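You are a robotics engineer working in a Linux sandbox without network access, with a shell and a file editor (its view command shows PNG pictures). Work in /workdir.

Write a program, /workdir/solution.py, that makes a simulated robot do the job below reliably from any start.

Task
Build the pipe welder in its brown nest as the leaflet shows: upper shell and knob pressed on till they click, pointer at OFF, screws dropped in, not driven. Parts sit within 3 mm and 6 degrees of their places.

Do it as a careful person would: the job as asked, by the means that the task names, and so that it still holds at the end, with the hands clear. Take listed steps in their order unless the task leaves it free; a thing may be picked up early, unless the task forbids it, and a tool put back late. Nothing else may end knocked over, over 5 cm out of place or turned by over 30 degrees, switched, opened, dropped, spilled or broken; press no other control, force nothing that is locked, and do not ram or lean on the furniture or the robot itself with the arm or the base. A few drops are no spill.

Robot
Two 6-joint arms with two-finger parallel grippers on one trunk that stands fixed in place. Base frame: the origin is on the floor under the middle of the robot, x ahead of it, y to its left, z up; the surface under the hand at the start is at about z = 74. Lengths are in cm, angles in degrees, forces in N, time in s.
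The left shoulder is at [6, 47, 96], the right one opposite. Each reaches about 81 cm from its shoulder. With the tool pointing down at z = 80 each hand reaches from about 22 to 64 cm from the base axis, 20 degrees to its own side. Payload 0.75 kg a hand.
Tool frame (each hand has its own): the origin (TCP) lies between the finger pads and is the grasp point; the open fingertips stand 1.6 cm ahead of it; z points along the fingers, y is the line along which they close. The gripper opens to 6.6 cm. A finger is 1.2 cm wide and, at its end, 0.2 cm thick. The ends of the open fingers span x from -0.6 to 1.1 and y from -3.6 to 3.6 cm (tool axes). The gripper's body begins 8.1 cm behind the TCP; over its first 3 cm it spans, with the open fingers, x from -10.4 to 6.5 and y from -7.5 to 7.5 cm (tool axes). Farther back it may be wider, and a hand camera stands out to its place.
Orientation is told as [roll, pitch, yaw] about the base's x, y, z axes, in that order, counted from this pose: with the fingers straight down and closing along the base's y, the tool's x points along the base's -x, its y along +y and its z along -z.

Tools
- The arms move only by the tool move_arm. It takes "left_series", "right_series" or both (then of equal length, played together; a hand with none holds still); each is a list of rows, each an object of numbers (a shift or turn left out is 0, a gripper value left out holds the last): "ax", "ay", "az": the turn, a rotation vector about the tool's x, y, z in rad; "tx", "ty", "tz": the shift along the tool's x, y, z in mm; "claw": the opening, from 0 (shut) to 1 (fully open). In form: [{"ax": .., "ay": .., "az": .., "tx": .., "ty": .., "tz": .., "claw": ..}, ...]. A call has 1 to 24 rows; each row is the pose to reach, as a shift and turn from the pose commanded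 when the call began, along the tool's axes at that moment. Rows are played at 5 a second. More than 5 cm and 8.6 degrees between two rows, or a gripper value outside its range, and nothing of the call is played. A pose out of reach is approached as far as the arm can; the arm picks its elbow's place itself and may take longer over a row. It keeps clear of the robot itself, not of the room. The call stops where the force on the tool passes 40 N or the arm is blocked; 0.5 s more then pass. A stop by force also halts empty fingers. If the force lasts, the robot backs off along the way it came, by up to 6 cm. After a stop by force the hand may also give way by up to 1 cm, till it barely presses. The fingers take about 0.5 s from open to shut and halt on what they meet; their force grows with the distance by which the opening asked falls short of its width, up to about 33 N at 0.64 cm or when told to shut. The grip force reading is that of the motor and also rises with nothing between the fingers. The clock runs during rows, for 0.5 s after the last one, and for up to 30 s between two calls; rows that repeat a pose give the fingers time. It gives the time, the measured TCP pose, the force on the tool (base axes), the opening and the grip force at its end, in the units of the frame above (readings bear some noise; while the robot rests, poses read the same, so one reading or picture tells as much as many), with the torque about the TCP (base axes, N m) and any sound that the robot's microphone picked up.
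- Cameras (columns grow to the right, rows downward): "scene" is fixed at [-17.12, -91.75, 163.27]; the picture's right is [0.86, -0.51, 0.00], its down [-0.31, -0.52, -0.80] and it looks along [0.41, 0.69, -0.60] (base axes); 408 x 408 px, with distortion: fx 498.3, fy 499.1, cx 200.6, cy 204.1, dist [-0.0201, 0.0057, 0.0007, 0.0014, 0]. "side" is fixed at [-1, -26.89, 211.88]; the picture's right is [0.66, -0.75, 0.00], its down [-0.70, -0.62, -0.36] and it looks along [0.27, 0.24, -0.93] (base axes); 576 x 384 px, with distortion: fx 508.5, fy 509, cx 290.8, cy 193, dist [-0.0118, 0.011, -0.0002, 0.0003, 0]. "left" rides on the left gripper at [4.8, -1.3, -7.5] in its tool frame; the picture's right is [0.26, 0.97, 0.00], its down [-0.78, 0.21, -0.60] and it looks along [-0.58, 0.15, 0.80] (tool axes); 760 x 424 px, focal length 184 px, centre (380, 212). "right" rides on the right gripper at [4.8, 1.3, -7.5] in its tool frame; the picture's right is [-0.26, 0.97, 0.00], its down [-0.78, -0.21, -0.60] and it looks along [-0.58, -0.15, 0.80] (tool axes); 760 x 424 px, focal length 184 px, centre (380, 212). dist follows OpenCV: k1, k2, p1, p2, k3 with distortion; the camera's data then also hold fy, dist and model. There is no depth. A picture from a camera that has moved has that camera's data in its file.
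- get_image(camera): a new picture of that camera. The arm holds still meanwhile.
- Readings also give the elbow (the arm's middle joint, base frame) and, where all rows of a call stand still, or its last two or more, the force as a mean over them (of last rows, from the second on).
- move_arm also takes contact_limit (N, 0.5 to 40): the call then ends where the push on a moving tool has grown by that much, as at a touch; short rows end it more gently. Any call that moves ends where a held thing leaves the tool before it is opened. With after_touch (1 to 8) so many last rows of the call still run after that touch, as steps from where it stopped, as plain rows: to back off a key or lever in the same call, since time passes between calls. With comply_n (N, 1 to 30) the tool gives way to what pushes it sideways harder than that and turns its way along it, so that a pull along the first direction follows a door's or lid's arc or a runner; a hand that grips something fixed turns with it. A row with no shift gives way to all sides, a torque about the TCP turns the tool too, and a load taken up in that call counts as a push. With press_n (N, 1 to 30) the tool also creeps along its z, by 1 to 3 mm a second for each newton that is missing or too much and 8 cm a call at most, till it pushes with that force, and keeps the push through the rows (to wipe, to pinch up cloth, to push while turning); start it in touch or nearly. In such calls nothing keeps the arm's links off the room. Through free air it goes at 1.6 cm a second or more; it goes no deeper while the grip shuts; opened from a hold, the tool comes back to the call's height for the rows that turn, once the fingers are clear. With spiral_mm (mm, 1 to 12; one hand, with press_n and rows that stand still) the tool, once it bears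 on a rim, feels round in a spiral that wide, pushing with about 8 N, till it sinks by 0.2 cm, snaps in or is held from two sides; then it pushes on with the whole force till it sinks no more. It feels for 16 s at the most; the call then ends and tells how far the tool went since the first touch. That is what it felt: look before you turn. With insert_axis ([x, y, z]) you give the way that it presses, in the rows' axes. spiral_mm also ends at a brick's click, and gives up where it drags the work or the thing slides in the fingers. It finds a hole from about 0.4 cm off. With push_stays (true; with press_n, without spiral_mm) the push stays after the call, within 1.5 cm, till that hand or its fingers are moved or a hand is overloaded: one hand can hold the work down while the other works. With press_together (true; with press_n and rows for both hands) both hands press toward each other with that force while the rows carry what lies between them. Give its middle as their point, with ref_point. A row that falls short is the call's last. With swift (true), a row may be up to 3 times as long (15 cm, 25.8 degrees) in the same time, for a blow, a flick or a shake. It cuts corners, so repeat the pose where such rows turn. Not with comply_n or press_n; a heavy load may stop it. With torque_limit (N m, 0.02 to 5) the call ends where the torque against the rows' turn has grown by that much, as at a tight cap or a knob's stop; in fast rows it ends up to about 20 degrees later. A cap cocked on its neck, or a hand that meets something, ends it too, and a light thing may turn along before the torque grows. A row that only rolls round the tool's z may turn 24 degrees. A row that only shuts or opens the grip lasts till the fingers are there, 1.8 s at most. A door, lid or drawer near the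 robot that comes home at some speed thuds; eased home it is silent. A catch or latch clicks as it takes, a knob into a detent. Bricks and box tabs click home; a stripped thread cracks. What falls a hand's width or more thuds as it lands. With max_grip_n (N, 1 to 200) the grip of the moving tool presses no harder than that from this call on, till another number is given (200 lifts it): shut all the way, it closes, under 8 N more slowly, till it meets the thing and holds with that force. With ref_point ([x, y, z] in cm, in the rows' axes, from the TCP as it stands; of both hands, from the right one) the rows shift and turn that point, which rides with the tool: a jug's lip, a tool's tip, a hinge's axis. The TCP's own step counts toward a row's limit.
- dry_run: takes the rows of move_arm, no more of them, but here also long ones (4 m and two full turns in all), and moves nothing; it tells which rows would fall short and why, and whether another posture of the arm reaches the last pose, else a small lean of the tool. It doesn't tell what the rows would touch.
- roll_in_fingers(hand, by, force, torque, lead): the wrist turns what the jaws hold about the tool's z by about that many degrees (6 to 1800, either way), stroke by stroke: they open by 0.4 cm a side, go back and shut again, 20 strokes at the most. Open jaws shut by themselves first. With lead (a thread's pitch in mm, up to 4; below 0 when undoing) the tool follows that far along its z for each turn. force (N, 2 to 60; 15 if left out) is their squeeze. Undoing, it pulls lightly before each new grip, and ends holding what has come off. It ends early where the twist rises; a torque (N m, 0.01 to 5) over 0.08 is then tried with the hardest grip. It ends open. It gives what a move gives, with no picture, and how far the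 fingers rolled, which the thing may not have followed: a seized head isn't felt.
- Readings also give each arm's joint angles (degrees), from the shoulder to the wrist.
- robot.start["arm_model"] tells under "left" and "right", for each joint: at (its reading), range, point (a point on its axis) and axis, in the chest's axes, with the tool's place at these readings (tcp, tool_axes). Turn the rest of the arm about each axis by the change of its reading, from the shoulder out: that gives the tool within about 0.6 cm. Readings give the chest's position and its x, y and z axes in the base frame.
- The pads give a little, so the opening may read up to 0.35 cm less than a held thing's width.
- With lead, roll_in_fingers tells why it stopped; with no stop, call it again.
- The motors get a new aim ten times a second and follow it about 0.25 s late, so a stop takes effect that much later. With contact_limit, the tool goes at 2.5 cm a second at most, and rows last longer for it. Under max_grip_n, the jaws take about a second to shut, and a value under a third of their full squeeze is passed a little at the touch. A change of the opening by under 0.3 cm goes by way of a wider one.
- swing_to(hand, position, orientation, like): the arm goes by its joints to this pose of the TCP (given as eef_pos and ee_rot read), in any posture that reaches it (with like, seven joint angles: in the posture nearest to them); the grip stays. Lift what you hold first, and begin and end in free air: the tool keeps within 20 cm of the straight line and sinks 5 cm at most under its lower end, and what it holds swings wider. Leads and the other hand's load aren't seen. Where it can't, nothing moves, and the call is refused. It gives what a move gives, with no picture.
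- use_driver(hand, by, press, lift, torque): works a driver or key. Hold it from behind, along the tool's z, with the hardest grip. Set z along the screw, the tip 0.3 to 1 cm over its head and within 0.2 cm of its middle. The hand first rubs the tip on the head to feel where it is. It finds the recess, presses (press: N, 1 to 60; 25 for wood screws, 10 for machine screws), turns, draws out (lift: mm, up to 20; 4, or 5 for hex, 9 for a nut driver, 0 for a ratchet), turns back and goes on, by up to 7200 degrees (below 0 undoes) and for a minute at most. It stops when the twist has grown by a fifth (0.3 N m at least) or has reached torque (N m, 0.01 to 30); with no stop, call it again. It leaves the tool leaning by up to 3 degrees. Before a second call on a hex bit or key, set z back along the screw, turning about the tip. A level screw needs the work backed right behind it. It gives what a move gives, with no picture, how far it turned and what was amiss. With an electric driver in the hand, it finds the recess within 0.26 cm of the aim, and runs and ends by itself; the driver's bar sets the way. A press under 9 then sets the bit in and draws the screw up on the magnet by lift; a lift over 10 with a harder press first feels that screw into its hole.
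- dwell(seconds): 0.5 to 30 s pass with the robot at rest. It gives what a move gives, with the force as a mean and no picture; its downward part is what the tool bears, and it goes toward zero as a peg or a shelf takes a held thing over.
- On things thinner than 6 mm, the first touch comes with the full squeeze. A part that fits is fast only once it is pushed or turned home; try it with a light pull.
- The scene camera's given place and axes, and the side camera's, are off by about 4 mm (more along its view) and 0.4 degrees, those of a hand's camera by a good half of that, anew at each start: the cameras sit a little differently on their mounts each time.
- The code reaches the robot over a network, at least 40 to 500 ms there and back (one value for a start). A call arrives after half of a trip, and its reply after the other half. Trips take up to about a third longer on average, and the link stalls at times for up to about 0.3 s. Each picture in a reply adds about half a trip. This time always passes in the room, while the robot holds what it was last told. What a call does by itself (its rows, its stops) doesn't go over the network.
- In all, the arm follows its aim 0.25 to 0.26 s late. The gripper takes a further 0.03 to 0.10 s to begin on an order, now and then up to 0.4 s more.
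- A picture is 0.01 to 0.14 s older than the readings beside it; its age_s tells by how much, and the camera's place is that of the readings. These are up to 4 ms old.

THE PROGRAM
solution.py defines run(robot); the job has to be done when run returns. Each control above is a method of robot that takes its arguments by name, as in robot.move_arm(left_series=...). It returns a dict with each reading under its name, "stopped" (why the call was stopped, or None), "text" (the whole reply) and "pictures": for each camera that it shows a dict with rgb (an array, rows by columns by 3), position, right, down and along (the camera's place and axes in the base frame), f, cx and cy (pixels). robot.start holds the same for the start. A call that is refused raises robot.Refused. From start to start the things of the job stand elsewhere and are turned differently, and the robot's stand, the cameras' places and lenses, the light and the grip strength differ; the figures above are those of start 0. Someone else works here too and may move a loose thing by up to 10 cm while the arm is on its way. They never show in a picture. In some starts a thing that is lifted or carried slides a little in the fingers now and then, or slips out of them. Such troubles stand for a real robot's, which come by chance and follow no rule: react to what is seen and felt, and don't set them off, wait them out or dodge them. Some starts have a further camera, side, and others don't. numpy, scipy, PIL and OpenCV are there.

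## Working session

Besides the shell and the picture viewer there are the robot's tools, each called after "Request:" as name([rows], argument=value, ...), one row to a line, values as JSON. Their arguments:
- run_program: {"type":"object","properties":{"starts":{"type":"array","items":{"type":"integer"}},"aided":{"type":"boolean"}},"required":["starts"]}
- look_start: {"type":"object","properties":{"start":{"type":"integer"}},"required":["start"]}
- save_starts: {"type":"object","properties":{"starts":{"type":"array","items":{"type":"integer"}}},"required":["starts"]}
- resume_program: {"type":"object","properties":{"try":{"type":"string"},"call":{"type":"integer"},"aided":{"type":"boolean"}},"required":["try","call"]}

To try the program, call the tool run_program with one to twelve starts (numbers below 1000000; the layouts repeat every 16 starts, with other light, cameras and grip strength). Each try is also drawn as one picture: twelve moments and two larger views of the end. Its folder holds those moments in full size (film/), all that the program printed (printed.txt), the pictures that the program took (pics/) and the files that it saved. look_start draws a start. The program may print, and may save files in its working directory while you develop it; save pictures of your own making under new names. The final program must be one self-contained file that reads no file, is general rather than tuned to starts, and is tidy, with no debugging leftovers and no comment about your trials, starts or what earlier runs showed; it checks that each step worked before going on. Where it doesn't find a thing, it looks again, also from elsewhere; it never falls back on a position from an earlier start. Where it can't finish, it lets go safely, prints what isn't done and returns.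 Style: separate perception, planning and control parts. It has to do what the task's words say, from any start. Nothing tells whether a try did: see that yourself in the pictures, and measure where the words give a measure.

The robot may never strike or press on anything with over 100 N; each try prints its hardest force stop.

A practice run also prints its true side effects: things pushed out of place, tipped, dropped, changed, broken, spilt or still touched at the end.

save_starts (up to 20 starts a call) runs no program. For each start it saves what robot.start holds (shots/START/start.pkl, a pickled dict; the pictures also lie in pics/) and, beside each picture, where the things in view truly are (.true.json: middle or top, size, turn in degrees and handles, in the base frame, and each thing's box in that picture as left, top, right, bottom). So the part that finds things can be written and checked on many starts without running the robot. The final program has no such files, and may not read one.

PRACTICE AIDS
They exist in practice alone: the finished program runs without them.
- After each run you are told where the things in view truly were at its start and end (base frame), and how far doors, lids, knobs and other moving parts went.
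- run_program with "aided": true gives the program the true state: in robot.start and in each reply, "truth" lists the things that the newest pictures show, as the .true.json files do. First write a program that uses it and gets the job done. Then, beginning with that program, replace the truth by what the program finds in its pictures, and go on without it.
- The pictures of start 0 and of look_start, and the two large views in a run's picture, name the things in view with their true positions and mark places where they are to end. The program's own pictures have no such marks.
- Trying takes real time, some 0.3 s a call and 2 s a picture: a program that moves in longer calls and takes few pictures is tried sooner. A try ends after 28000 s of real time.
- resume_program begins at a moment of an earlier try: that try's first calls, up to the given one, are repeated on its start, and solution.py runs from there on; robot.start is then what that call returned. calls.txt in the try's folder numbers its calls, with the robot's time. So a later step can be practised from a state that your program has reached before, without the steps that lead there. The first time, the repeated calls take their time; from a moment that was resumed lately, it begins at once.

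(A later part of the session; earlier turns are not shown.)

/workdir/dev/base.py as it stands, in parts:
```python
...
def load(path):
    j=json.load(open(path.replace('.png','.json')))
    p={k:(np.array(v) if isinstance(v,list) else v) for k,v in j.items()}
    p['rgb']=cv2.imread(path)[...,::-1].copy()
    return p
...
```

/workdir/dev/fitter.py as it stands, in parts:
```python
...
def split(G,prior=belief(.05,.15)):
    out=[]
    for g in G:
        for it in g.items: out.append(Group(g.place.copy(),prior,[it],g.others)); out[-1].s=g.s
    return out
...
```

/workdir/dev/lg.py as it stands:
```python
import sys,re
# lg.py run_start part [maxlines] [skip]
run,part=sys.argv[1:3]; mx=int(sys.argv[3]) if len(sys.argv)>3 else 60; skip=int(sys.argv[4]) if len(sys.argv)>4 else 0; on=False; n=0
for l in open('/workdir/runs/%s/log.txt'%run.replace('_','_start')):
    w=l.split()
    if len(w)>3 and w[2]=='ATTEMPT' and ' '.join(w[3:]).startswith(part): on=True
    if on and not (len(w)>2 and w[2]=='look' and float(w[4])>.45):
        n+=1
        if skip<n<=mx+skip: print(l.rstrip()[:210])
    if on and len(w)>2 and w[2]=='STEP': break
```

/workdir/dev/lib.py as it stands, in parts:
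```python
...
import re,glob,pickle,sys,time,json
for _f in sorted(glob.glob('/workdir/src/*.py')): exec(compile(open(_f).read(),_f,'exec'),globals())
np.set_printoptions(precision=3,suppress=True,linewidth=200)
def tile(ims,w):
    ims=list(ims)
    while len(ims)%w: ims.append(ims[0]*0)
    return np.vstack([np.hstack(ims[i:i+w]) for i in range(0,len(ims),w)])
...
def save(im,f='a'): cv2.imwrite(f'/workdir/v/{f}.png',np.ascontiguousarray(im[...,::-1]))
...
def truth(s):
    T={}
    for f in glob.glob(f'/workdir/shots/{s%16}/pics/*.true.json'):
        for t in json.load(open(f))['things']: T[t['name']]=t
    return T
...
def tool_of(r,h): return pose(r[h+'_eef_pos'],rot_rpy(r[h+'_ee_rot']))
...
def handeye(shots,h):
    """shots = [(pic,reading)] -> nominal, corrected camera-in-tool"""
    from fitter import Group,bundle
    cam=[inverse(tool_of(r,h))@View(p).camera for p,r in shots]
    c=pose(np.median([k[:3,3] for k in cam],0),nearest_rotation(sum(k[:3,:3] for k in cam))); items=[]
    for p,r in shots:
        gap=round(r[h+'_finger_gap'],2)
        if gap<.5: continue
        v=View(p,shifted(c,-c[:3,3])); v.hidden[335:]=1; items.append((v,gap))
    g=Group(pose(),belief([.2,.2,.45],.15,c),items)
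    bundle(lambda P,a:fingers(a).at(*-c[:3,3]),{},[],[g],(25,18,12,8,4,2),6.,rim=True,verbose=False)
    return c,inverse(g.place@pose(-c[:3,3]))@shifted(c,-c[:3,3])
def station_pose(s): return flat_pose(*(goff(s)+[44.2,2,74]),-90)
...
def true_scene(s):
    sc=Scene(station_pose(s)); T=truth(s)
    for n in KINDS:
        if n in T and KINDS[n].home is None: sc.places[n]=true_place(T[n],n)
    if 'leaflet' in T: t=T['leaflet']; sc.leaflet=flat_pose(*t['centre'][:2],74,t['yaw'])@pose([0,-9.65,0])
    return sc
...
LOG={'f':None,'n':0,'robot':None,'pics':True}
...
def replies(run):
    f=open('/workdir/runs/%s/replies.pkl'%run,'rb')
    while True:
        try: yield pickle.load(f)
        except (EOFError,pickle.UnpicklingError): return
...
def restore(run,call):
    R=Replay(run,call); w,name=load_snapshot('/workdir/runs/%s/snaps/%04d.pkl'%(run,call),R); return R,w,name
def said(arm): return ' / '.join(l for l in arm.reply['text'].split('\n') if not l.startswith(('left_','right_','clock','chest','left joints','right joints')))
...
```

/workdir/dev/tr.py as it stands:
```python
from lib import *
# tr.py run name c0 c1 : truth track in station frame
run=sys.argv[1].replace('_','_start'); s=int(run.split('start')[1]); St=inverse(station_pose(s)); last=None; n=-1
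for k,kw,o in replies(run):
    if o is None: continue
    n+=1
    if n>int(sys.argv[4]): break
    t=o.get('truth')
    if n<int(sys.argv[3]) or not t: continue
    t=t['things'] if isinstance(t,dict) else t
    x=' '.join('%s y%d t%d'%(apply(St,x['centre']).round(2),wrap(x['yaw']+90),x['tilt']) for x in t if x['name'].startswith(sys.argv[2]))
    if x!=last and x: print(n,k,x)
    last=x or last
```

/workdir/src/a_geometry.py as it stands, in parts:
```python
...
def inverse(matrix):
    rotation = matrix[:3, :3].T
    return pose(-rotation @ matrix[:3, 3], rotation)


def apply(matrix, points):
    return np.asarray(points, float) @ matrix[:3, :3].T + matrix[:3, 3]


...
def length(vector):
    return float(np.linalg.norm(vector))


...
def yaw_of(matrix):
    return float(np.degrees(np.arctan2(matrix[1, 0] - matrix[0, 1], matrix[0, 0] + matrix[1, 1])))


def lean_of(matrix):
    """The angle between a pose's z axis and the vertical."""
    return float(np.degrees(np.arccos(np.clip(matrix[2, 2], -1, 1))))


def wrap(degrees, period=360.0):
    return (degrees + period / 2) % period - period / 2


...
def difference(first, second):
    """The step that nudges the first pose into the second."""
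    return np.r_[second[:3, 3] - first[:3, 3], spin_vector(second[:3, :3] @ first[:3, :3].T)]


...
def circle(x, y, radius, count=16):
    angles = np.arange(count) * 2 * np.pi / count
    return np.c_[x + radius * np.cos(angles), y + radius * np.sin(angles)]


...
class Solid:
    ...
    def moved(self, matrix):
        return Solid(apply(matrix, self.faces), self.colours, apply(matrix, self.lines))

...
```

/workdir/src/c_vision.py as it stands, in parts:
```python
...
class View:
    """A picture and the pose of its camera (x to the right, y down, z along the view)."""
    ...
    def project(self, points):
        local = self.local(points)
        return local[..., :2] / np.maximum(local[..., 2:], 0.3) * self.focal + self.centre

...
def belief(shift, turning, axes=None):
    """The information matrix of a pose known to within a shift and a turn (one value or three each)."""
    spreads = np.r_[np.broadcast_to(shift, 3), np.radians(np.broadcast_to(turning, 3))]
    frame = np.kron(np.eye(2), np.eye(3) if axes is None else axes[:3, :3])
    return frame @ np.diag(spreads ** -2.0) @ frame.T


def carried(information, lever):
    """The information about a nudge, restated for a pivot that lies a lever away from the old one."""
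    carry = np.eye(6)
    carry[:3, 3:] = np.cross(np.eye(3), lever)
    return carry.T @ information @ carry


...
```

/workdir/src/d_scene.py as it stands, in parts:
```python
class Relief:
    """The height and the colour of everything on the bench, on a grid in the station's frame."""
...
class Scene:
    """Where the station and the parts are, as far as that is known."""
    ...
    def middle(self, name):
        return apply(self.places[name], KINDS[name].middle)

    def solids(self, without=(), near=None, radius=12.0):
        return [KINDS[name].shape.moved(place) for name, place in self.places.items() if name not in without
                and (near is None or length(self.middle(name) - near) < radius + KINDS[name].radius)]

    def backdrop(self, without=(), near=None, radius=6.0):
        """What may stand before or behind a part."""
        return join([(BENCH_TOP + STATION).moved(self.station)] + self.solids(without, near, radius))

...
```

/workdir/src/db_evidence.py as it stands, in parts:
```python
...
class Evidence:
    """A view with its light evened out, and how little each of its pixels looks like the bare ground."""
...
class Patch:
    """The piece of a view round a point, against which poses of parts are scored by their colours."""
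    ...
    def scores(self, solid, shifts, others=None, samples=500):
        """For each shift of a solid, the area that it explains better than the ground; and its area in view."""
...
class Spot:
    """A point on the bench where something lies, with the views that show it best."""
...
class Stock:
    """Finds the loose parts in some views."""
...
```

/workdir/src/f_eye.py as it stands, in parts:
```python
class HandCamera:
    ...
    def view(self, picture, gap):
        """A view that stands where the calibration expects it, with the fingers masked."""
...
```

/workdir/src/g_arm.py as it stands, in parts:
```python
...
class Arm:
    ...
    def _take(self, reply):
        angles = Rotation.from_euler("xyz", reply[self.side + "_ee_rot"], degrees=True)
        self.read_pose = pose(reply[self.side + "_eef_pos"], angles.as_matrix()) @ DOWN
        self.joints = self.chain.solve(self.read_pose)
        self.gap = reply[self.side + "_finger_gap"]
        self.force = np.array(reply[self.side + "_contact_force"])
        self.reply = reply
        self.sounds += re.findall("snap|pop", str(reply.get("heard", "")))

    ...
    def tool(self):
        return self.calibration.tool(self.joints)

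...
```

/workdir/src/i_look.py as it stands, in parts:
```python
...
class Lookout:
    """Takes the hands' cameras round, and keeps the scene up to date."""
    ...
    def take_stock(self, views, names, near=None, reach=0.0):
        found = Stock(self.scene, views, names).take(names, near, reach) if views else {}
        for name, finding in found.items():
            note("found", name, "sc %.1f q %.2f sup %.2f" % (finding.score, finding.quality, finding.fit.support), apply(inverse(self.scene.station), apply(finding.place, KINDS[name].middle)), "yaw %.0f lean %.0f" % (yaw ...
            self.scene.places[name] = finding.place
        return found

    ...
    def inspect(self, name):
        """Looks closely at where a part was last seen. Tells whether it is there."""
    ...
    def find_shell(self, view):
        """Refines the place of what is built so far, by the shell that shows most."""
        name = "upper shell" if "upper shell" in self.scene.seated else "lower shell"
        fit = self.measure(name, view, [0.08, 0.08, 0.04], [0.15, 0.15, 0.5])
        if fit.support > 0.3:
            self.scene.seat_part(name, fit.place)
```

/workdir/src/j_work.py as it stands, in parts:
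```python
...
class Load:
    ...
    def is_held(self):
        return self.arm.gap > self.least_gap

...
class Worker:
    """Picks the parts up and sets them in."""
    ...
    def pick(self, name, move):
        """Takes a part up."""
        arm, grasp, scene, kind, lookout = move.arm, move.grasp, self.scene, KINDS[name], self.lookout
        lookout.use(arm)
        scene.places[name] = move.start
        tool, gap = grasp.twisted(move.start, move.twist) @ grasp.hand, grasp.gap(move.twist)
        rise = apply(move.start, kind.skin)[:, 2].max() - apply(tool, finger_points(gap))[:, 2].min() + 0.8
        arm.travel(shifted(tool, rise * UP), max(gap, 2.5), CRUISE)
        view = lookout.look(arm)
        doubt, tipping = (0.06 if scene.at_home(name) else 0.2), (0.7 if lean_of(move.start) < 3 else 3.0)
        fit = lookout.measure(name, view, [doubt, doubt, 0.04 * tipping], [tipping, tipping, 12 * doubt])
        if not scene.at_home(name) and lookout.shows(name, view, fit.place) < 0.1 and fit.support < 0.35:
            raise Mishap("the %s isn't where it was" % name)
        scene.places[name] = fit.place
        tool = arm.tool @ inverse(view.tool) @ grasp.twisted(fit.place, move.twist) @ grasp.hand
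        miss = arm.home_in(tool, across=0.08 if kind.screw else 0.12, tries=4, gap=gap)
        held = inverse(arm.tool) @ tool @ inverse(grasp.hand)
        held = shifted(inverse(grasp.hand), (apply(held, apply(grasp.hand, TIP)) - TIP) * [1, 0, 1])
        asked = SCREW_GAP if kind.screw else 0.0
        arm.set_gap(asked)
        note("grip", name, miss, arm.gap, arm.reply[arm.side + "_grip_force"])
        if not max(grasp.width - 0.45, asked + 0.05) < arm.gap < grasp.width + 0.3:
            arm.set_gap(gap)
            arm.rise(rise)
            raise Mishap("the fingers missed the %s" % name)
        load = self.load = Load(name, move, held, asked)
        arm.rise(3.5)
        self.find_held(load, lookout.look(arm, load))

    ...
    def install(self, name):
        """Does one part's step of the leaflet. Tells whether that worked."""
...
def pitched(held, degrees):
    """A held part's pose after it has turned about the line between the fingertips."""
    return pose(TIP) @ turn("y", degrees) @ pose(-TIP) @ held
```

View /workdir/v/a.png

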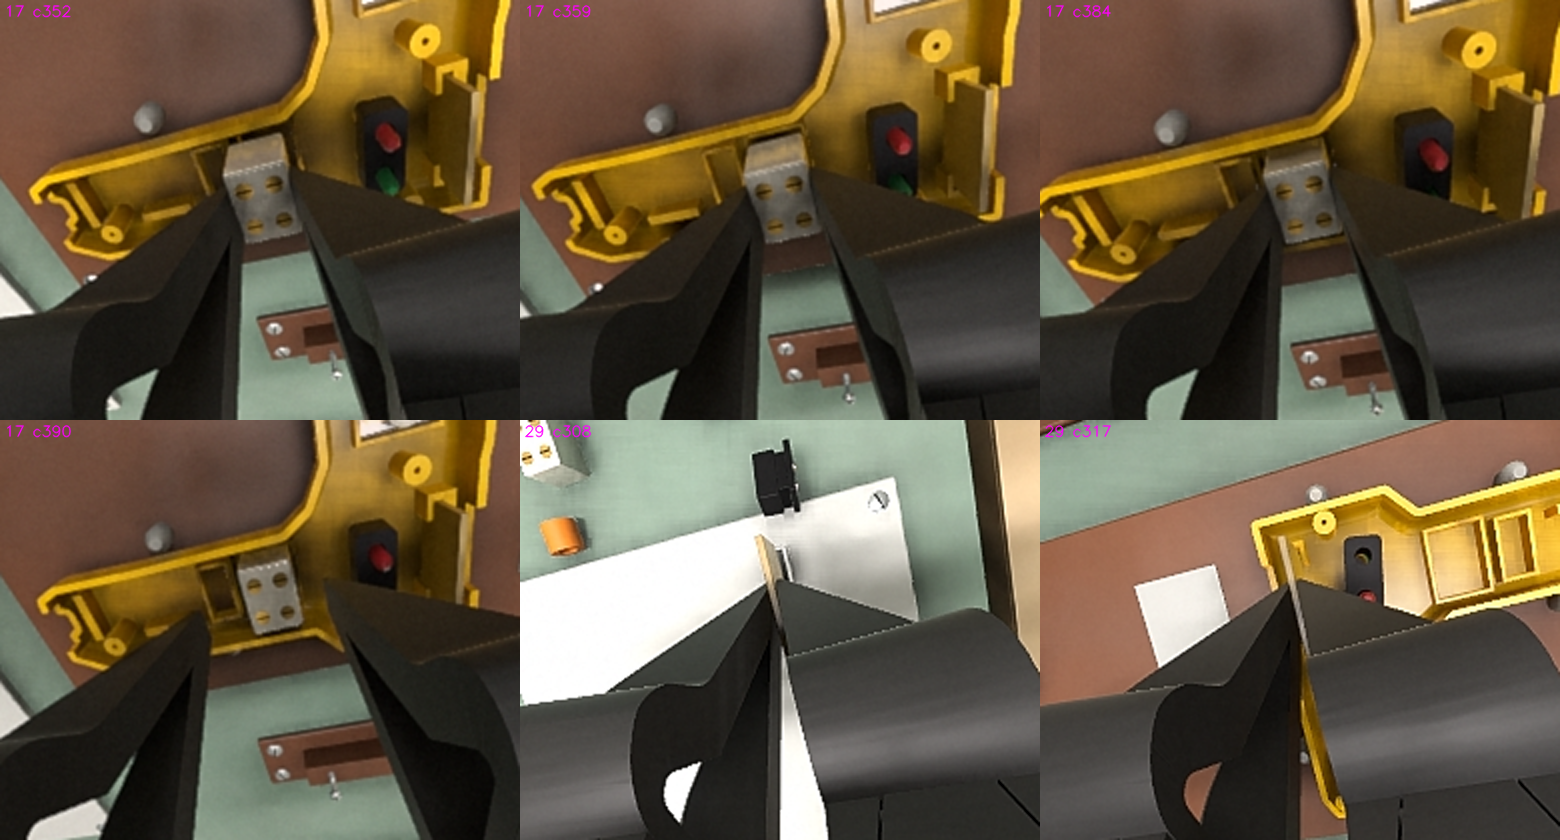

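```bash
cd /workdir; cp -r src bak/src_024; sed -i "s#sorted(glob.glob('/workdir/src/\*.py'))#sorted(glob.glob(os.environ.get('SRC','/workdir/src')+'/*.py'))#" dev/lib.py; mkdir -p /tmp/dump; cat > dev/dump_checks.py <<'EOF'
from lib import *
import lib,copy
run=sys.argv[1]; s=int(run.split('start')[1]); LOG['f']=open('/dev/null','w'); LOG['pics']=False
calls=sorted(int(f[:4]) for f in os.listdir('/workdir/runs/%s/snaps'%run))
out=open('/tmp/dump/%s.pkl'%run,'wb'); R=None
def pack(v): 
    d=dict(v.__dict__); d['_smooth']=None; return d
def tru(name,sc):
    M=sc.station@inverse(station_pose(s)); t=R.truth.get(name)
    return t and (apply(M,t['centre']),t['tilt'],t['yaw']+yaw_of(M))
fh=Worker.find_held
def find_held(self,load,view,doubt=1.0):
    if not load.kind.screw and load.is_held():
        d=dict(what='held',call=LOG['calls'],name=load.name,first=not load.support,held=load.held,view=pack(view),gap=load.arm.gap,places=dict(self.scene.places),seated=list(self.scene.seated),station=self.scene.station,truth=tru(load.name,self.scene),doubt=doubt,grasp=load.move.grasp.hand)
        fh(self,load,view,doubt); d['after']=pitched(load.held,load.pitch); pickle.dump(d,out); return
    fh(self,load,view,doubt)
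Worker.find_held=find_held
ms=Lookout.measure
def measure(self,name,view,shift,turning):
    if list(shift)==[0.1,0.1,0.15] or name in self.scene.seated or True:
        what='seated' if list(shift)==[0.1,0.1,0.15] else 'shell' if name in self.scene.seated else 'pick'
        if what!='shell': pickle.dump(dict(what=what,call=LOG['calls'],name=name,view=pack(view),places=dict(self.scene.places),seated=list(self.scene.seated),station=self.scene.station,truth=tru(name,self.scene),shell=tru('lower shell',self.scene)),out)
    return ms(self,name,view,shift,turning)
Lookout.measure=measure
R,w,name=restore(run,calls[0]); bad=[]
try:
    for n in KINDS:
        if not w.install(n): bad.append(n)
        if len(bad)>2: break
except BaseException as e: print(run,'ended',repr(e),LOG['calls'])
out.close(); print(run,bad)
EOF
cd dev; (for s in 16 17 19 20; do SRC=/workdir/bak/src_024 python dump_checks.py 024_start$s; done > /tmp/d1.log 2>&1 &) ; (for s in 24 26 28 29; do SRC=/workdir/bak/src_024 python dump_checks.py 024_start$s; done > /tmp/d2.log 2>&1 &); cd ..;  python dev/lg.py 024_19 terminal 12 | cut -c1-200; python dev/lg.py 024_19 mains 12| cut -c1-200; grep "found" runs/024_start19/log.txt | head -14 | cut -c1-130; python dev/lg.py 024_20 rocker 30| cut -c1-170
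```

```text
970 c441 ATTEMPT terminal block 0
980 c444 look right 0.36 453 [0.0 0.0 0.0|0.0 0.0 0.0]
1002 c456 found rocker switch sc 1.9 q 0.68 sup 0.50 [27.96 25.82 0.75] yaw -8 lean 0 #90
1065 c490 look right 0.38 276 [0.0 0.0 0.0|0.0 0.0 0.0]
1065 c490 found heater unit sc 37.4 q 0.60 sup 0.68 [-21.86 9.24 2.03] yaw 105 lean 11 #91
1065 c490 found upper shell sc 49.0 q 0.78 sup 0.60 [24.61 -9.93 0.95] yaw -100 lean 0 #92
1065 c490 found green indicator sc 0.4 q 0.74 sup 0.38 [9.79 -4.21 1.33] yaw -84 lean 90 #93
1065 c490 found blue capacitor sc 1.6 q 0.88 sup 0.61 [36.86 -3.62 0.99] yaw 140 lean 0 #94
1065 c490 found rocker switch sc 1.5 q 0.65 sup 0.41 [27.97 25.80 0.75] yaw -10 lean 0 #95
1065 c490 found pointer knob sc 1.7 q 0.68 sup 0.40 [34.58 5.40 1.40] yaw -91 lean 0 #96
1065 c490 TRUTH terminal block [6.29 15.63 -1.37] yaw 52 tilt 0
1065 c490 STEP terminal block False cpu 150.97
1237 c562 ATTEMPT mains inlet 0
1330 c610 look right 0.36 277 [0.0 0.0 0.0|0.0 0.0 0.0]
1330 c610 found heater unit sc 37.3 q 0.60 sup 0.68 [-21.87 9.24 2.04] yaw 105 lean 11 #114
1330 c610 found upper shell sc 48.9 q 0.78 sup 0.60 [24.60 -9.92 0.95] yaw -100 lean 0 #115
1330 c610 found green indicator sc 0.4 q 0.74 sup 0.38 [9.80 -4.23 1.33] yaw -84 lean 90 #116
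1330 c610 found pointer knob sc 1.8 q 0.64 sup 0.41 [34.57 5.43 1.40] yaw -101 lean 0 #117
1330 c610 TRUTH mains inlet [2.32 11.44 -2.22] yaw 102 tilt 0
1330 c610 STEP mains inlet False cpu 200.48
96 c52 found lower shell sc 41.2 q 0.79 sup 0.64 [-26.17 -8.51 0.94] yaw -100 lean 0 #1
96 c52 found heater unit sc 40.8 q 0.66 sup 0.69 [-21.91 9.24 2.07] yaw 105 lean 11 #2
96 c52 found upper shell sc 40.8 q 0.78 sup 0.56 [24.63 -9.94 0.97] yaw -100 lean 0 #3
96 c52 found lamp keeper sc 2.1 q 0.76 sup 0.58 [8.95 -16.03 0.59] yaw 107 lean 0 #4
96 c52 found dial thermostat sc 1.2 q 0.21 sup 0.47 [29.50 8.62 2.70] yaw 50 lean 0 #5
96 c52 found shaft bush sc 1.4 q 0.76 sup 0.72 [0.77 8.43 0.60] yaw -0 lean 0 #6
96 c52 found terminal block sc 2.1 q 0.39 sup 0.66 [13.88 18.33 1.00] yaw 142 lean 0 #7
96 c52 found blue capacitor sc 1.7 q 0.86 sup 0.58 [36.86 -3.63 0.99] yaw 141 lean 0 #8
96 c52 found rocker switch sc 1.6 q 0.66 sup 0.43 [27.99 25.83 0.75] yaw -10 lean 0 #9
96 c52 found mains inlet sc 1.5 q 0.69 sup 0.47 [17.05 13.94 0.75] yaw 12 lean 0 #10
96 c52 found pointer knob sc 1.5 q 0.67 sup 0.36 [34.59 5.42 1.40] yaw -92 lean 0 #11
1002 c456 found rocker switch sc 1.9 q 0.68 sup 0.50 [27.96 25.82 0.75] yaw -8 lean 0 #90
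1065 c490 found heater unit sc 37.4 q 0.60 sup 0.68 [-21.86 9.24 2.03] yaw 105 lean 11 #91
1065 c490 found upper shell sc 49.0 q 0.78 sup 0.60 [24.61 -9.93 0.95] yaw -100 lean 0 #92
1022 c593 ATTEMPT rocker switch 0
1026 c595 look right 0.34 70 [0.0 0.0 0.0|0.0 0.0 0.0]
1030 c597 close rocker switch sc 1.3 q 0.53 sup 0.38 [0.1 -0.5 -0.1|-0.0 0.0 0.6] lean 0 #144
1030 c597 PLAN rocker switch right 1.88 52 14 False 63.74
1038 c599 look right 0.00 0 [0.0 0.0 0.0|0.0 0.0 0.0]
1038 c599 measure rocker switch 0.49 187 [1.5 1.3 0.1|-0.0 0.0 0.4] #145
1038 c599 shows rocker switch 0.64 of 3.8
1047 c604 grip rocker switch [-0.05 0.14 0.03] 1.45 33.30
1048 c606 look right 0.00 0 [0.0 0.0 0.0|0.0 0.0 0.0]
1048 c606 held rocker switch 0.36 77 [-1.6 0.1 -1.1|0.1 2.0 0.1] #146
1053 c608 look right 0.38 458 [0.0 0.0 0.0|0.0 0.0 0.0]
1053 c608 held rocker switch 0.41 77 [-0.0 0.0 -0.0|0.0 0.0 0.0] #147
1058 c612 ATTEMPT rocker switch 1
1069 c617 close rocker switch sc 0.7 q 0.55 sup 0.29 [6.1 7.5 10.3|3.3 -89.7 4.0] lean 90 #148
1069 c617 PLAN rocker switch right 1.82 -90 0 False 23.76
1076 c619 measure rocker switch 0.36 134 [-0.2 0.1 -0.2|-0.8 -0.2 0.0] #149
1076 c619 shows rocker switch 0.58 of 3.6
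1085 c624 grip rocker switch [0.06 -0.05 -0.00] 1.73 32.70
1087 c626 held rocker switch 0.26 104 [0.1 -0.2 -1.4|-0.3 -4.4 0.3] #150
1091 c628 held rocker switch 0.21 108 [0.4 0.0 0.3|0.3 0.7 -0.1] #151
1097 c632 ATTEMPT rocker switch 2
1106 c636 close mains inlet sc 0.6 q 0.53 sup 0.30 [-126.1 -13.0 10.3|71.9 65.5 -66.3] lean 90 #152
1122 c646 found upper shell sc 51.2 q 0.79 sup 0.55 [27.80 -10.04 0.95] yaw -89 lean 0 #153
1122 c646 found rocker switch sc 0.9 q 0.67 sup 0.41 [30.08 -13.46 1.03] yaw -1 lean 90 #154
1122 c646 found mains inlet sc 0.8 q 0.39 sup 0.41 [28.03 -0.87 0.75] yaw 83 lean 0 #155
1122 c646 found pointer knob sc 1.8 q 0.66 sup 0.38 [39.68 -3.14 0.80] yaw -178 lean 0 #156
1143 c650 close mains inlet sc 0.6 q 0.50 sup 0.30 [-126.4 -12.8 10.3|72.8 63.9 -64.4] lean 90 #157
1194 c684 found heater unit sc 41.4 q 0.63 sup 0.54 [-33.22 10.07 2.11] yaw -11 lean 3 #158
1194 c684 found upper shell sc 31.1 q 0.75 sup 0.49 [27.82 -10.04 0.95] yaw -89 lean 0 #159
1194 c684 found rocker switch sc 1.1 q 0.73 sup 0.42 [30.07 -13.48 1.04] yaw 1 lean 90 #160
```

```bash
cd /workdir/dev; cat > t_insp.py <<'EOF'
from lib import *
LOG['f']=sys.stdout; LOG['pics']=False
ims=[]
for a in sys.argv[1:]:
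    run,call=a.replace('_','_start').split(':'); s=int(run.split('start')[1])
    R,w,name=restore(run,int(call)); sc=w.scene
    keep=[]; S0=Stock.__init__
    def init(self,*a): S0(self,*a); keep.append(self)
    Stock.__init__=init
    i0=Spot.identify
    def ident(self,n):
        f=i0(self,n); print('  ',n,'sc %.2f q %.2f sup %.2f area %.1f'%(f.score,f.quality,f.fit.support,f.area),f.plausible,apply(inverse(sc.station),apply(f.place,KINDS[n].middle)),'lean %.0f'%lean_of(f.place)); return f
    Spot.identify=ident
    p=sc.middle(name) if name in sc.places else None
    print(name,w.lookout.inspect(name) if p is not None else 'no place','leaflet',(inverse(sc.station)@sc.leaflet)[:2,3],yaw_of(inverse(sc.station)@sc.leaflet),(inverse(station_pose(s))@true_scene(s).leaflet)[:2,3])
    Stock.__init__=S0; Spot.identify=i0
    for e in keep[0].evidences if keep else ():
        im=e.view.rgb.copy(); im[~e.valid]=im[~e.valid]*.5+[100,0,100]; cv2.circle(im,tuple(map(int,e.view.project(p))),30,(255,0,0),1); ims.append(im)
save(tile(ims,2))
EOF
SRC=/workdir/bak/src_024 python t_insp.py 024_19:441 024_20:632 024_16:100; ls ../runs/024_start16/snaps | head
```

```text
980 c444 look right 0.36 453 [0.0 0.0 0.0|0.0 0.0 0.0] 
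985 c446 look right 0.51 577 [0.0 -0.1 -0.0|0.0 -0.0 -0.0] 
   terminal block sc 0.37 q 0.12 sup 0.22 area 6.3 False [13.671 15.841  0.997] lean 0
   terminal block sc 0.23 q 0.10 sup 0.17 area 6.3 False [15.029 17.141  1.091] lean 90
   terminal block sc 0.29 q 0.09 sup 0.18 area 6.5 False [13.501 18.126  0.992] lean 0
   terminal block sc 0.31 q 0.09 sup 0.19 area 6.8 False [13.507 18.11   0.993] lean 0
terminal block False leaflet [-0.8 23.9] 4.000000000000001 [-0.827 23.274]
1102 c634 look right 0.61 262 [-0.0 -0.0 0.1|-0.0 -0.0 0.0] 
1106 c636 look right 0.62 413 [-0.0 -0.0 -0.1|-0.0 0.0 0.0] 
   rocker switch sc 0.59 q 0.56 sup 0.24 area 3.9 True [ 29.894 -13.47    1.03 ] lean 90
   rocker switch sc 0.63 q 0.51 sup 0.20 area 4.8 True [ 29.874 -13.266   0.749] lean 0
   rocker switch sc 0.62 q 0.57 sup 0.25 area 3.9 True [ 30.09  -13.483   1.031] lean 90
   rocker switch sc 0.62 q 0.56 sup 0.24 area 4.1 True [ 29.887 -13.47    1.03 ] lean 90
   mains inlet sc 0.59 q 0.53 sup 0.27 area 3.6 True [ 29.866 -13.482   1.034] lean 90
   mains inlet sc 0.65 q 0.53 sup 0.30 area 3.7 True [ 30.07  -13.482   1.035] lean 90
   mains inlet sc 0.63 q 0.54 sup 0.27 area 3.8 True [ 29.861 -13.482   1.034] lean 90
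   mains inlet sc 0.48 q 0.47 sup 0.18 area 4.2 False [ 29.787 -13.509   0.75 ] lean 0
   pointer knob sc 0.32 q 0.37 sup 0.15 area 4.7 False [ 29.999 -13.516   1.299] lean 90
1106 c636 close mains inlet sc 0.6 q 0.53 sup 0.30 [-126.1 -13.0 10.3|71.9 65.5 -66.3] lean 90 
rocker switch False leaflet [ 4.4 24.5] 0.0 [-2. 18.]
0052.pkl
0074.pkl
0099.pkl
0107.pkl
0139.pkl
0164.pkl
0183.pkl
0210.pkl
0230.pkl
0242.pklTraceback (most recent call last):
  File "/workdir/dev/t_insp.py", line 6, in <module>
    R,w,name=restore(run,int(call)); sc=w.scene
             ~~~~~~~^^^^^^^^^^^^^^^
  File "/workdir/dev/lib.py", line 180, in restore
    R=Replay(run,call); w,name=load_snapshot('/workdir/runs/%s/snaps/%04d.pkl'%(run,call),R); return R,w,name
                               ~~~~~~~~~~~~~^^^^^^^^^^^^^^^^^^^^^^^^^^^^^^^^^^^^^^^^^^^^^^^^
  File "/workdir/dev/lib.py", line 129, in load_snapshot
    u=_U(open(f,'rb')); u.robot=robot; return u.load()
         ~~~~^^^^^^^^
FileNotFoundError: [Errno 2] No such file or directory: '/workdir/runs/024_start16/snaps/0100.pkl'
```

```bash
cd /workdir/dev; SRC=/workdir/bak/src_024 python t_insp.py 024_19:441 024_20:632 024_16:99 2>&1 | tail -7; python tr.py 024_16 lower 97 112
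```

```text
   mains inlet sc 0.65 q 0.53 sup 0.30 area 3.7 True [ 30.07  -13.482   1.035] lean 90
   mains inlet sc 0.63 q 0.54 sup 0.27 area 3.8 True [ 29.861 -13.482   1.034] lean 90
   mains inlet sc 0.48 q 0.47 sup 0.18 area 4.2 False [ 29.787 -13.509   0.75 ] lean 0
   pointer knob sc 0.32 q 0.37 sup 0.15 area 4.7 False [ 29.999 -13.516   1.299] lean 90
1106 c636 close mains inlet sc 0.6 q 0.53 sup 0.30 [-126.1 -13.0 10.3|71.9 65.5 -66.3] lean 90 
rocker switch False leaflet [ 4.4 24.5] 0.0 [-2. 18.]
replay diverged at 99: swing_to for move_arm
97 move_arm [ 2.2 -1.2  5.1] y1 t0
99 move_arm [ 2.8 -0.6  2. ] y1 t1
106 move_arm [-3.2 -2.7  2. ] y-6 t1
```

View /workdir/v/a.png

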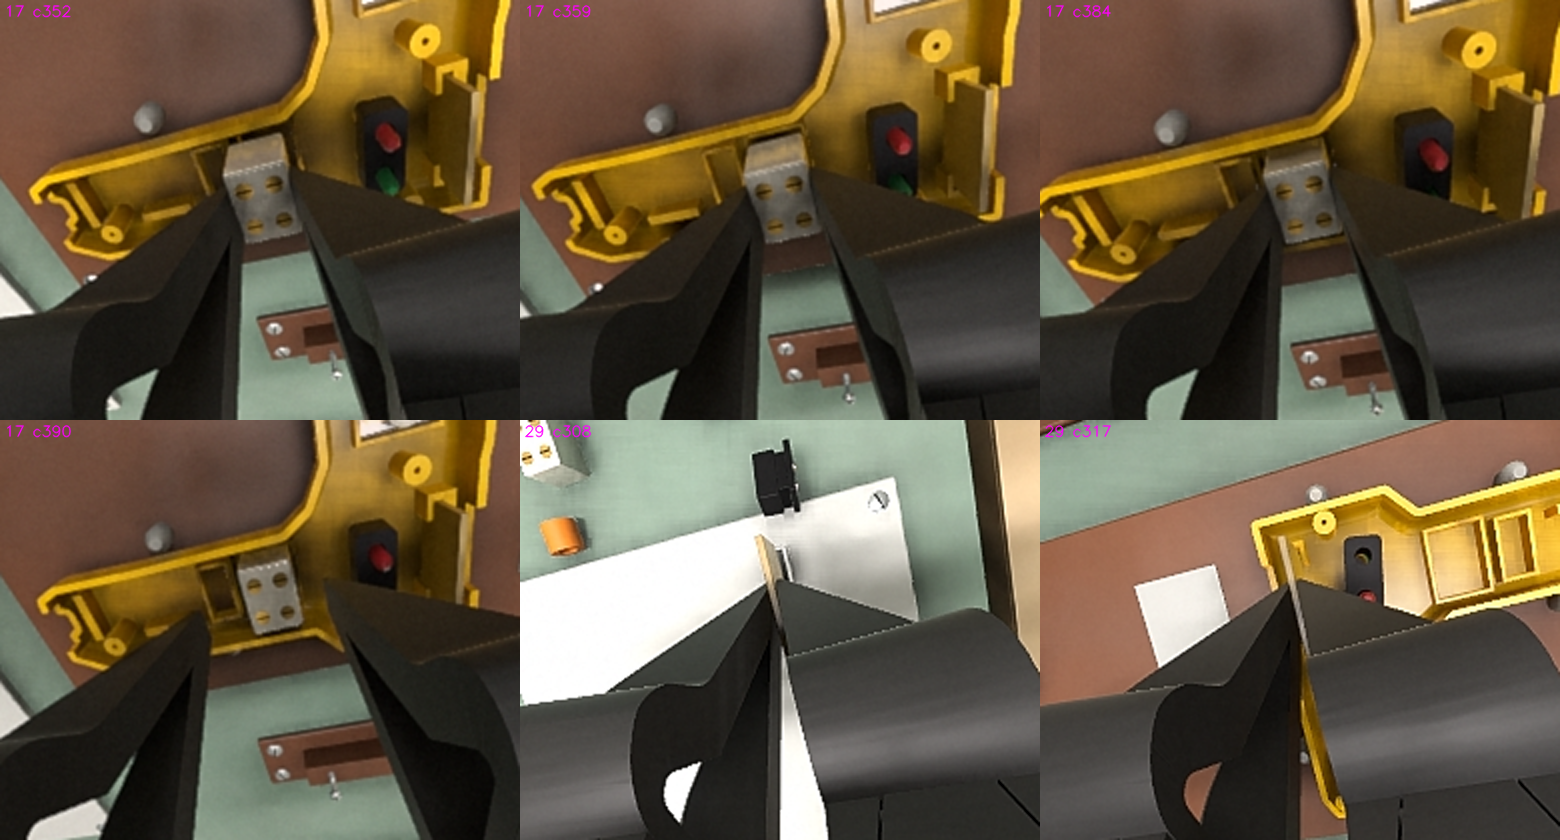

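```bash
cd /workdir/dev; SRC=/workdir/bak/src_024 python t_insp.py 024_19:441 024_20:632 2>&1 | tail -1; python tr.py 024_19 terminal 0 600;  python tr.py 024_19 mains 0 600; cat /tmp/d1.log /tmp/d2.log
```

```text
rocker switch False leaflet [ 4.4 24.5] 0.0 [-2. 18.]
0 start [13.9 18.3  1. ] y52 t0
0 start [17.1 13.9  0.8] y102 t0
```

View /workdir/v/a.png

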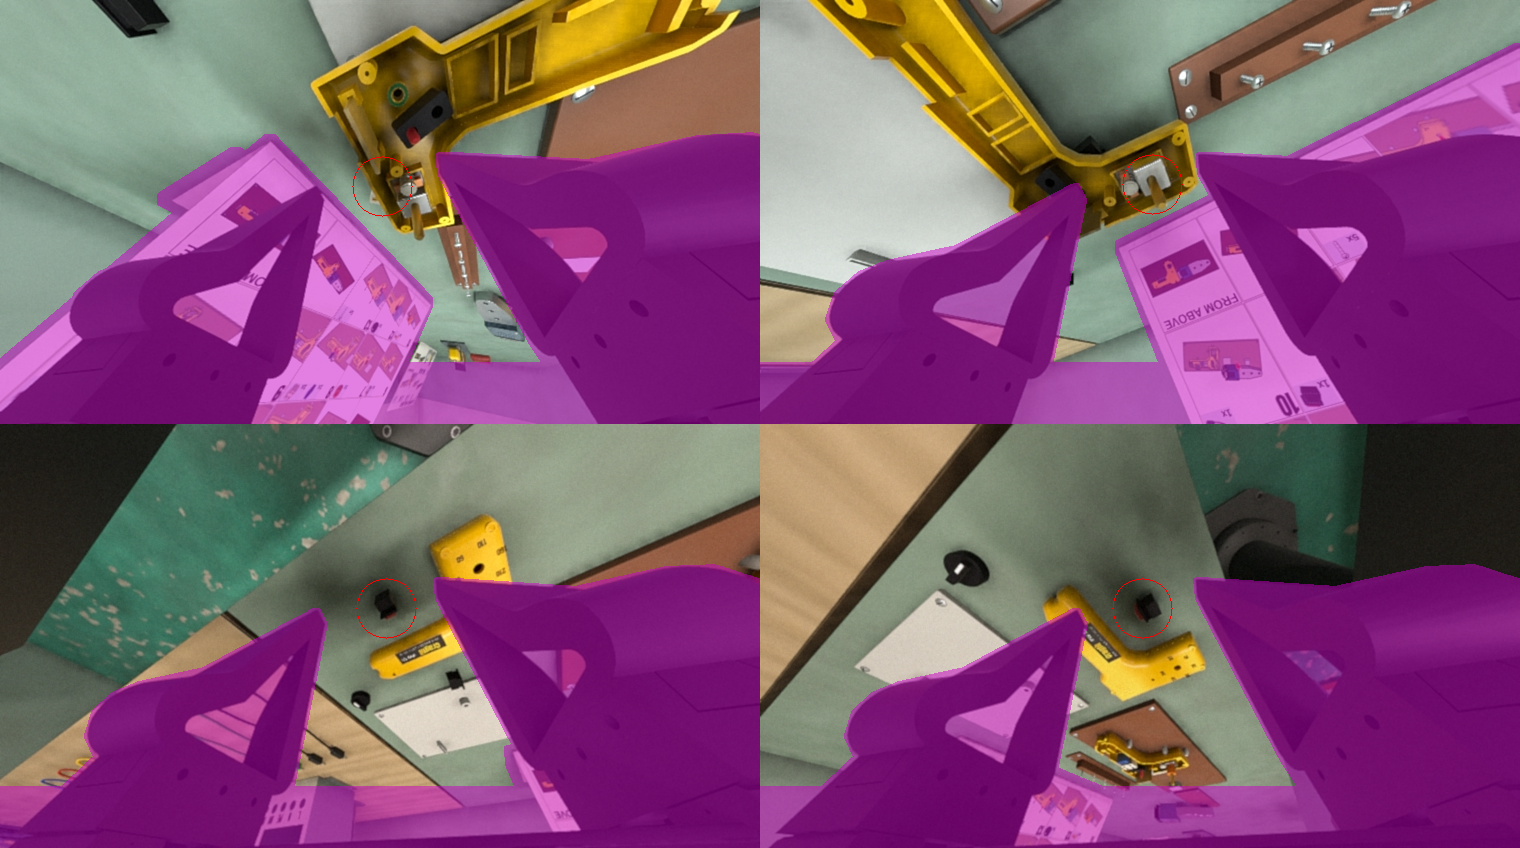

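```bash
cd /workdir/dev; python lg.py 024_19 dial 30 | cut -c1-170; cat > rd.py <<'EOF'
from lib import *
# rd.py run c0 c1 names... : readings + truth
run=sys.argv[1].replace('_','_start'); s=int(run.split('start')[1]); St=inverse(station_pose(s)); n=-1; h='right'
for k,kw,o in replies(run):
    if o is None: continue
    n+=1
    if n>int(sys.argv[3]): break
    if n<int(sys.argv[2]): continue
    if k=='move_arm': h='left' if 'left_series' in kw else 'right'; rows=kw[h+'_series']; d='%dr claw=%s'%(len(rows),'%.2f'%(6.6*rows[-1]['claw']) if 'claw' in rows[-1] else '-')
    else: d=k
    t=o.get('truth') or []; t=t['things'] if isinstance(t,dict) else t
    print(n,d,*([apply(St,apply(tool_of(o,h),TIP)).round(2),'gap',o[h+'_finger_gap'],o[h+'_grip_force'],'F',o[h+'_contact_force']] if h+'_finger_gap' in o else []),*['%s %s y%d t%d'%(x['name'][:4],apply(St,x['centre']).round(2),wrap(x['yaw']+90),x['tilt']) for x in t if x['name'].startswith(tuple(sys.argv[4:]))])
EOF
python rd.py 024_19 366 378 dial lower; python rd.py 024_20 443 449 term lower;
```

```text
754 c342 ATTEMPT dial thermostat 0
765 c346 close dial thermostat sc 1.9 q 0.35 sup 0.54 [0.2 0.3 -0.0|0.2 -0.1 2.0] lean 0 #69
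765 c346 PLAN dial thermostat right 1.90 -8 0 True 10.30
769 c348 measure dial thermostat 0.53 235 [-0.1 -0.2 -0.0|-0.0 0.0 -0.3] #70
769 c348 shows dial thermostat 0.34 of 5.1
775 c351 grip dial thermostat [-0.04 -0.06 0.08] 1.89 29.70
778 c353 held dial thermostat 0.48 300 [0.1 -0.2 0.0|0.5 -0.3 -0.5] #71
787 c356 measure lower shell 0.58 837 [-0.0 -0.1 -0.2|-0.0 0.0 0.7] #72
787 c356 held dial thermostat 0.48 299 [-0.0 -0.0 -0.0|-0.1 -0.2 -0.0] #73
799 c361 TRY dial thermostat IN (-0.6 0.2 1.0 F4) land (-0.2 0.1 -0.5 F2) raster (0.4 -0.1 -3.7 F2)
799 c362 held dial thermostat 0.45 285 [-0.0 -0.0 -0.2|0.3 0.4 0.4] #74
799 c362 in (0.4 -0.2 -3.5 F2) 2.68 [-0.02 -0.04 0.41]
803 c365 down (0.1 -0.1 -6.0 F8)
813 c369 measure dial thermostat 0.20 201 [-0.5 0.5 0.1|0.5 0.5 -0.3] #75
813 c369 shows dial thermostat 0.41 of 5.1
813 c369 TRUTH dial thermostat [-0.23 -0.06 4.85] yaw -1 tilt 2
813 c369 STEP dial thermostat True cpu 110.48
366 1r claw=2.26 [ 3.87 -2.55  1.82] gap 2.34 3.8 F [-4.5, -8.1, 4.5] lowe [8.2 0.  1.9] y0 t0 dial [ 3.3 -2.3  3.5] y0 t0
367 8r claw=- [ 3.98 -2.79  6.33] gap 2.33 3.7 F [0.9, 2.1, -4.9] lowe [ 8.3 -0.2  6.3] y0 t1 dial [ 3.4 -2.5  8. ] y0 t1
368 1r claw=3.83 [ 3.87 -2.76  6.72] gap 2.68 0.0 F [4.7, 8.0, -2.6] lowe [ 8.1 -0.2  6.6] y-1 t2 dial [ 3.1 -2.4  8.3] y-1 t2
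369 get_image lowe [ 8.1 -0.2  6.6] y-1 t2 dial [ 3.1 -2.4  8.3] y-1 t2
370 24r claw=- [48.4  -6.72 24.96] gap 2.69 0.0 F [4.5, 1.9, 0.0] lowe [ 45.2 -11.2  23.9] y-154 t13 dial [48.7 -7.4 26.2] y-154 t13
371 4r claw=- [ 51.63 -11.36  24.11] gap 2.71 0.0 F [4.5, 1.1, -0.8] lowe [ 47.  -14.4  23.1] y-176 t13 dial [ 51.7 -12.2  25.3] y-176 t13
372 20r claw=6.60 [0.78 5.69 4.88] gap 6.59 0.1 F [-0.2, -0.7, 2.1] lowe [ 47.  -14.5  23. ] y-176 t13 dial [ 51.8 -12.3  25.2] y-176 t13
373 get_image lowe [ 47.  -14.5  23. ] y-176 t13 dial [ 51.8 -12.3  25.2] y-176 t13
374 19r claw=6.60 [-1.99  8.61  4.79] gap 6.59 0.0 F [0.8, -0.3, 3.3] lowe [ 47.  -14.5  22.9] y-176 t14 dial [ 51.8 -12.3  25.1] y-176 t14
375 get_image lowe [ 47.  -14.5  22.9] y-176 t14 dial [ 51.8 -12.3  25.1] y-176 t14
376 20r claw=2.50 [0.68 8.53 1.28] gap 2.48 0.1 F [0.4, -1.6, 2.5] lowe [ 47.  -14.5  22.8] y-176 t15 dial [ 51.8 -12.4  25.1] y-176 t15
377 get_image lowe [ 47.  -14.5  22.8] y-176 t15 dial [ 51.8 -12.4  25.1] y-176 t15
378 6r claw=2.30 [ 0.82  8.48 -0.11] gap 2.27 0.0 F [-6.6, 6.0, 2.4] lowe [ 47.  -14.5  22.8] y-176 t15 dial [ 51.8 -12.4  25. ] y-176 t15
443 get_image lowe [8.2 0.  1.9] y0 t0 term [7.7 2.6 2.6] y1 t2
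444 3r claw=- [8.58 2.73 2.47] gap 1.48 32.9 F [2.7, 1.6, 3.2] lowe [8.2 0.  1.9] y0 t0 term [7.7 2.6 2.5] y1 t2
445 2r claw=- [8.59 2.72 2.37] gap 1.48 33.4 F [-3.0, -2.1, 5.7] lowe [8.2 0.  1.9] y0 t0 term [7.7 2.6 2.4] y1 t2
446 2r claw=- [8.58 2.73 2.36] gap 1.48 33.1 F [-3.4, -2.5, 7.6] lowe [8.2 0.  1.9] y0 t0 term [7.7 2.6 2.4] y1 t2
447 1r claw=1.94 [8.64 2.72 1.88] gap 2.31 19.1 F [2.3, 1.5, 3.9] lowe [8.1 0.  1.9] y1 t0 term [7.5 2.7 2.4] y1 t0
448 7r claw=- [8.45 2.78 3.53] gap 2.21 2.4 F [-0.4, -1.2, 2.0] lowe [8.3 0.  1.9] y-1 t0 term [7.7 2.7 2.4] y-1 t0
449 7r claw=- [8.2  2.96 7.53] gap 1.93 0.1 F [1.1, 0.2, -3.1] lowe [8.3 0.  1.9] y-1 t0 term [7.7 2.7 2.4] y-1 t0
```

```bash
cd /workdir/dev; sleep 120; cat /tmp/d1.log /tmp/d2.log; ls -la /tmp/dump
```

```text
024_start16 ['green indicator']
024_start17 ['screw 2']
024_start24 ['green indicator', 'terminal block', 'upper shell']
total 799512
drwxr-xr-x 2 agent agent      4096 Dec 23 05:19 .
drwxrwxrwt 5 root  root       4096 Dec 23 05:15 ..
-rw-r--r-- 1 agent agent 200478517 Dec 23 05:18 024_start16.pkl
-rw-r--r-- 1 agent agent 187219065 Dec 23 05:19 024_start17.pkl
-rw-r--r-- 1 agent agent  29743492 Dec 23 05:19 024_start19.pkl
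-rw-r--r-- 1 agent agent 371169924 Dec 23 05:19 024_start24.pkl
-rw-r--r-- 1 agent agent  30066176 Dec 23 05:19 024_start26.pkl
```

```bash
cd /workdir/dev; cat > t_held.py <<'EOF'
from lib import *
def dumps(s,what):
    f=open('/tmp/dump/024_start%d.pkl'%s,'rb')
    while True:
        try: d=pickle.load(f)
        except (EOFError,pickle.UnpicklingError): return
        if d['what']!=what: continue
        v=View.__new__(View); v.__dict__=d['view']; d['view']=v
        sc=Scene(d['station']); sc.places=d['places']; sc.seated=d['seated']; d['scene']=sc
        yield d
def err(d,place):
    k=KINDS[d['name']]; c,tilt,yaw=d['truth']; e=apply(place,k.middle)-c
    return e,lean_of(place)-tilt
if __name__=='__main__':
    rows=[]
    for s in map(int,sys.argv[1:]):
        for d in dumps(s,'held'):
            if d['truth'] is None or d['truth'][1]>45: continue
            v=d['view']; rows.append((d['name'],d['first'],*err(d,v.tool@d['held'])[0],err(d,v.tool@d['held'])[1],*err(d,v.tool@d['after'])[0],err(d,v.tool@d['after'])[1]))
    for n in KINDS:
        a=np.array([r[1:] for r in rows if r[0]==n],float)
        if len(a): f=a[a[:,0]>0]; print('%-16s n%3d first before med'%(n,len(a)),np.median(f[:,1:5],0).round(2),'mad',np.median(abs(f[:,1:5]-np.median(f[:,1:5],0)),0).round(2),'all after med',np.median(a[:,5:],0).round(2),'rms',a[:,5:].std(0).round(2))
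EOF
sleep 200; cat /tmp/d1.log /tmp/d2.log; python t_held.py 16 17 19 20 24 26 28
```

```text
024_start16 ['green indicator']
024_start17 ['screw 2']
024_start19 ['green indicator', 'terminal block', 'mains inlet']
024_start24 ['green indicator', 'terminal block', 'upper shell']
024_start26 ['green indicator']
lower shell      n 44 first before med [-0.01 -0.03  0.02  0.29] mad [0.03 0.03 0.05 0.28] all after med [0.02 0.01 0.03 0.24] rms [0.04 0.04 0.04 0.42]
red indicator    n 28 first before med [ 0.03 -0.01 -0.    0.34] mad [0.04 0.03 0.02 0.2 ] all after med [-0.05 -0.07 -0.01  0.28] rms [0.07 0.08 0.05 6.73]
green indicator  n 37 first before med [ 0.01  0.02 -0.02  0.25] mad [0.02 0.03 0.04 0.38] all after med [-0.04 -0.01 -0.02  1.  ] rms [0.11 0.07 0.08 8.61]
lamp keeper      n 21 first before med [ 0.   -0.   -0.15 -0.21] mad [0.02 0.02 0.03 0.84] all after med [ 0.03  0.01 -0.07 -0.32] rms [0.04 0.03 0.06 0.57]
mica shield      n 36 first before med [ 0.04  0.01 -0.01  0.36] mad [0.04 0.03 0.04 0.26] all after med [-0.01  0.01 -0.    0.13] rms [0.06 0.03 0.04 1.2 ]
dial thermostat  n 30 first before med [ 0.01  0.01 -0.01  0.17] mad [0.05 0.05 0.05 0.46] all after med [ 0.   -0.02  0.02  0.17] rms [0.05 0.04 0.06 1.43]
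shaft bush       n 59 first before med [ 0.05 -0.01 -0.08  0.35] mad [0.02 0.02 0.08 0.3 ] all after med [ 0.05 -0.   -0.02  0.13] rms [0.04 0.04 0.08 0.61]
terminal block   n 66 first before med [ 0.   -0.02 -0.03 -0.33] mad [0.04 0.02 0.03 0.44] all after med [-0.01  0.01  0.05 -0.03] rms [0.08 0.03 0.12 7.43]
blue capacitor   n100 first before med [ 0.04  0.01 -0.05 -0.09] mad [0.02 0.04 0.05 0.56] all after med [ 0.04 -0.   -0.05  0.19] rms [0.14 0.04 0.23 6.76]
rocker switch    n 23 first before med [ 0.07  0.02 -0.16 -0.67] mad [0.1  0.04 0.05 0.39] all after med [ 0.07  0.03 -0.12 -0.42] rms [0.09 0.05 0.09 1.87]
mains inlet      n 22 first before med [ 0.04 -0.01 -0.2   0.19] mad [0.03 0.05 0.08 0.23] all after med [ 0.09 -0.02 -0.12 -0.3 ] rms [0.06 0.06 0.07 3.05]
heater unit      n105 first before med [-0.02 -0.    0.01  0.42] mad [0.06 0.05 0.05 0.49] all after med [-0.05  0.01  0.03 -0.09] rms [0.06 0.07 0.03 0.36]
upper shell      n 15 first before med [0.04 0.04 0.   0.67] mad [0.02 0.01 0.01 0.25] all after med [ 0.01  0.02 -0.02  0.27] rms [0.03 0.03 0.04 0.52]
pointer knob     n  4 first before med [-0.02  0.06  0.02 -0.25] mad [0.02 0.09 0.05 0.4 ] all after med [0.02 0.04 0.01 0.68] rms [0.03 0.19 0.09 0.53]
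```

```bash
cd /workdir/dev; cat > t_held2.py <<'EOF'
from t_held import *
# score curves over pitch, about the pick's pose
P=np.arange(-42,43,6); out=[]
for s in map(int,sys.argv[1:]):
    for d in dumps(s,'held'):
        n=d['name']; k=KINDS[n]; v=d['view']; sc=d['scene']
        if d['first']: h0=d['held']
        if k.big or d['truth'] is None: continue
        v.hidden=v.bare
        ground=Relief(sc.station,[(BENCH_TOP+STATION).moved(sc.station)]+sc.solids([n])); mid=apply(v.tool@h0,k.middle)
        patch=Patch(Evidence(v,ground),mid,2.0*k.radius); others=sc.backdrop([n],mid); row=[]
        for p in P:
            start=v.tool@pitched(h0,p); prior=carried(belief([.06,.03,.06],[.7,2,.7],v.tool),start[:3,3]-apply(v.tool,TIP))
            f=Fit([v],k.shape,start,prior,others,(4,3,2),2.0)
            ex,ar=patch.scores(k.shape.moved(f.place),np.zeros((1,3)),others,1200); e,t=err(d,f.place)
            row.append((np.degrees(difference(h0,inverse(v.tool)@f.place)[4]),f.support,f.count,ex[0],ar,length(e),t))
        out.append((s,d['call'],n,d['first'],np.array(row)))
pickle.dump(out,open('/tmp/curves%s.pkl'%sys.argv[1],'wb'))
EOF
cat /tmp/d1.log /tmp/d2.log | wc -l; (timeout 550 python t_held2.py 16 17 19 20 &  timeout 550 python t_held2.py 24 26 28; wait); ls /tmp/curves*
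```

```text
6
/tmp/curves16.pkl
/tmp/curves24.pkl
```

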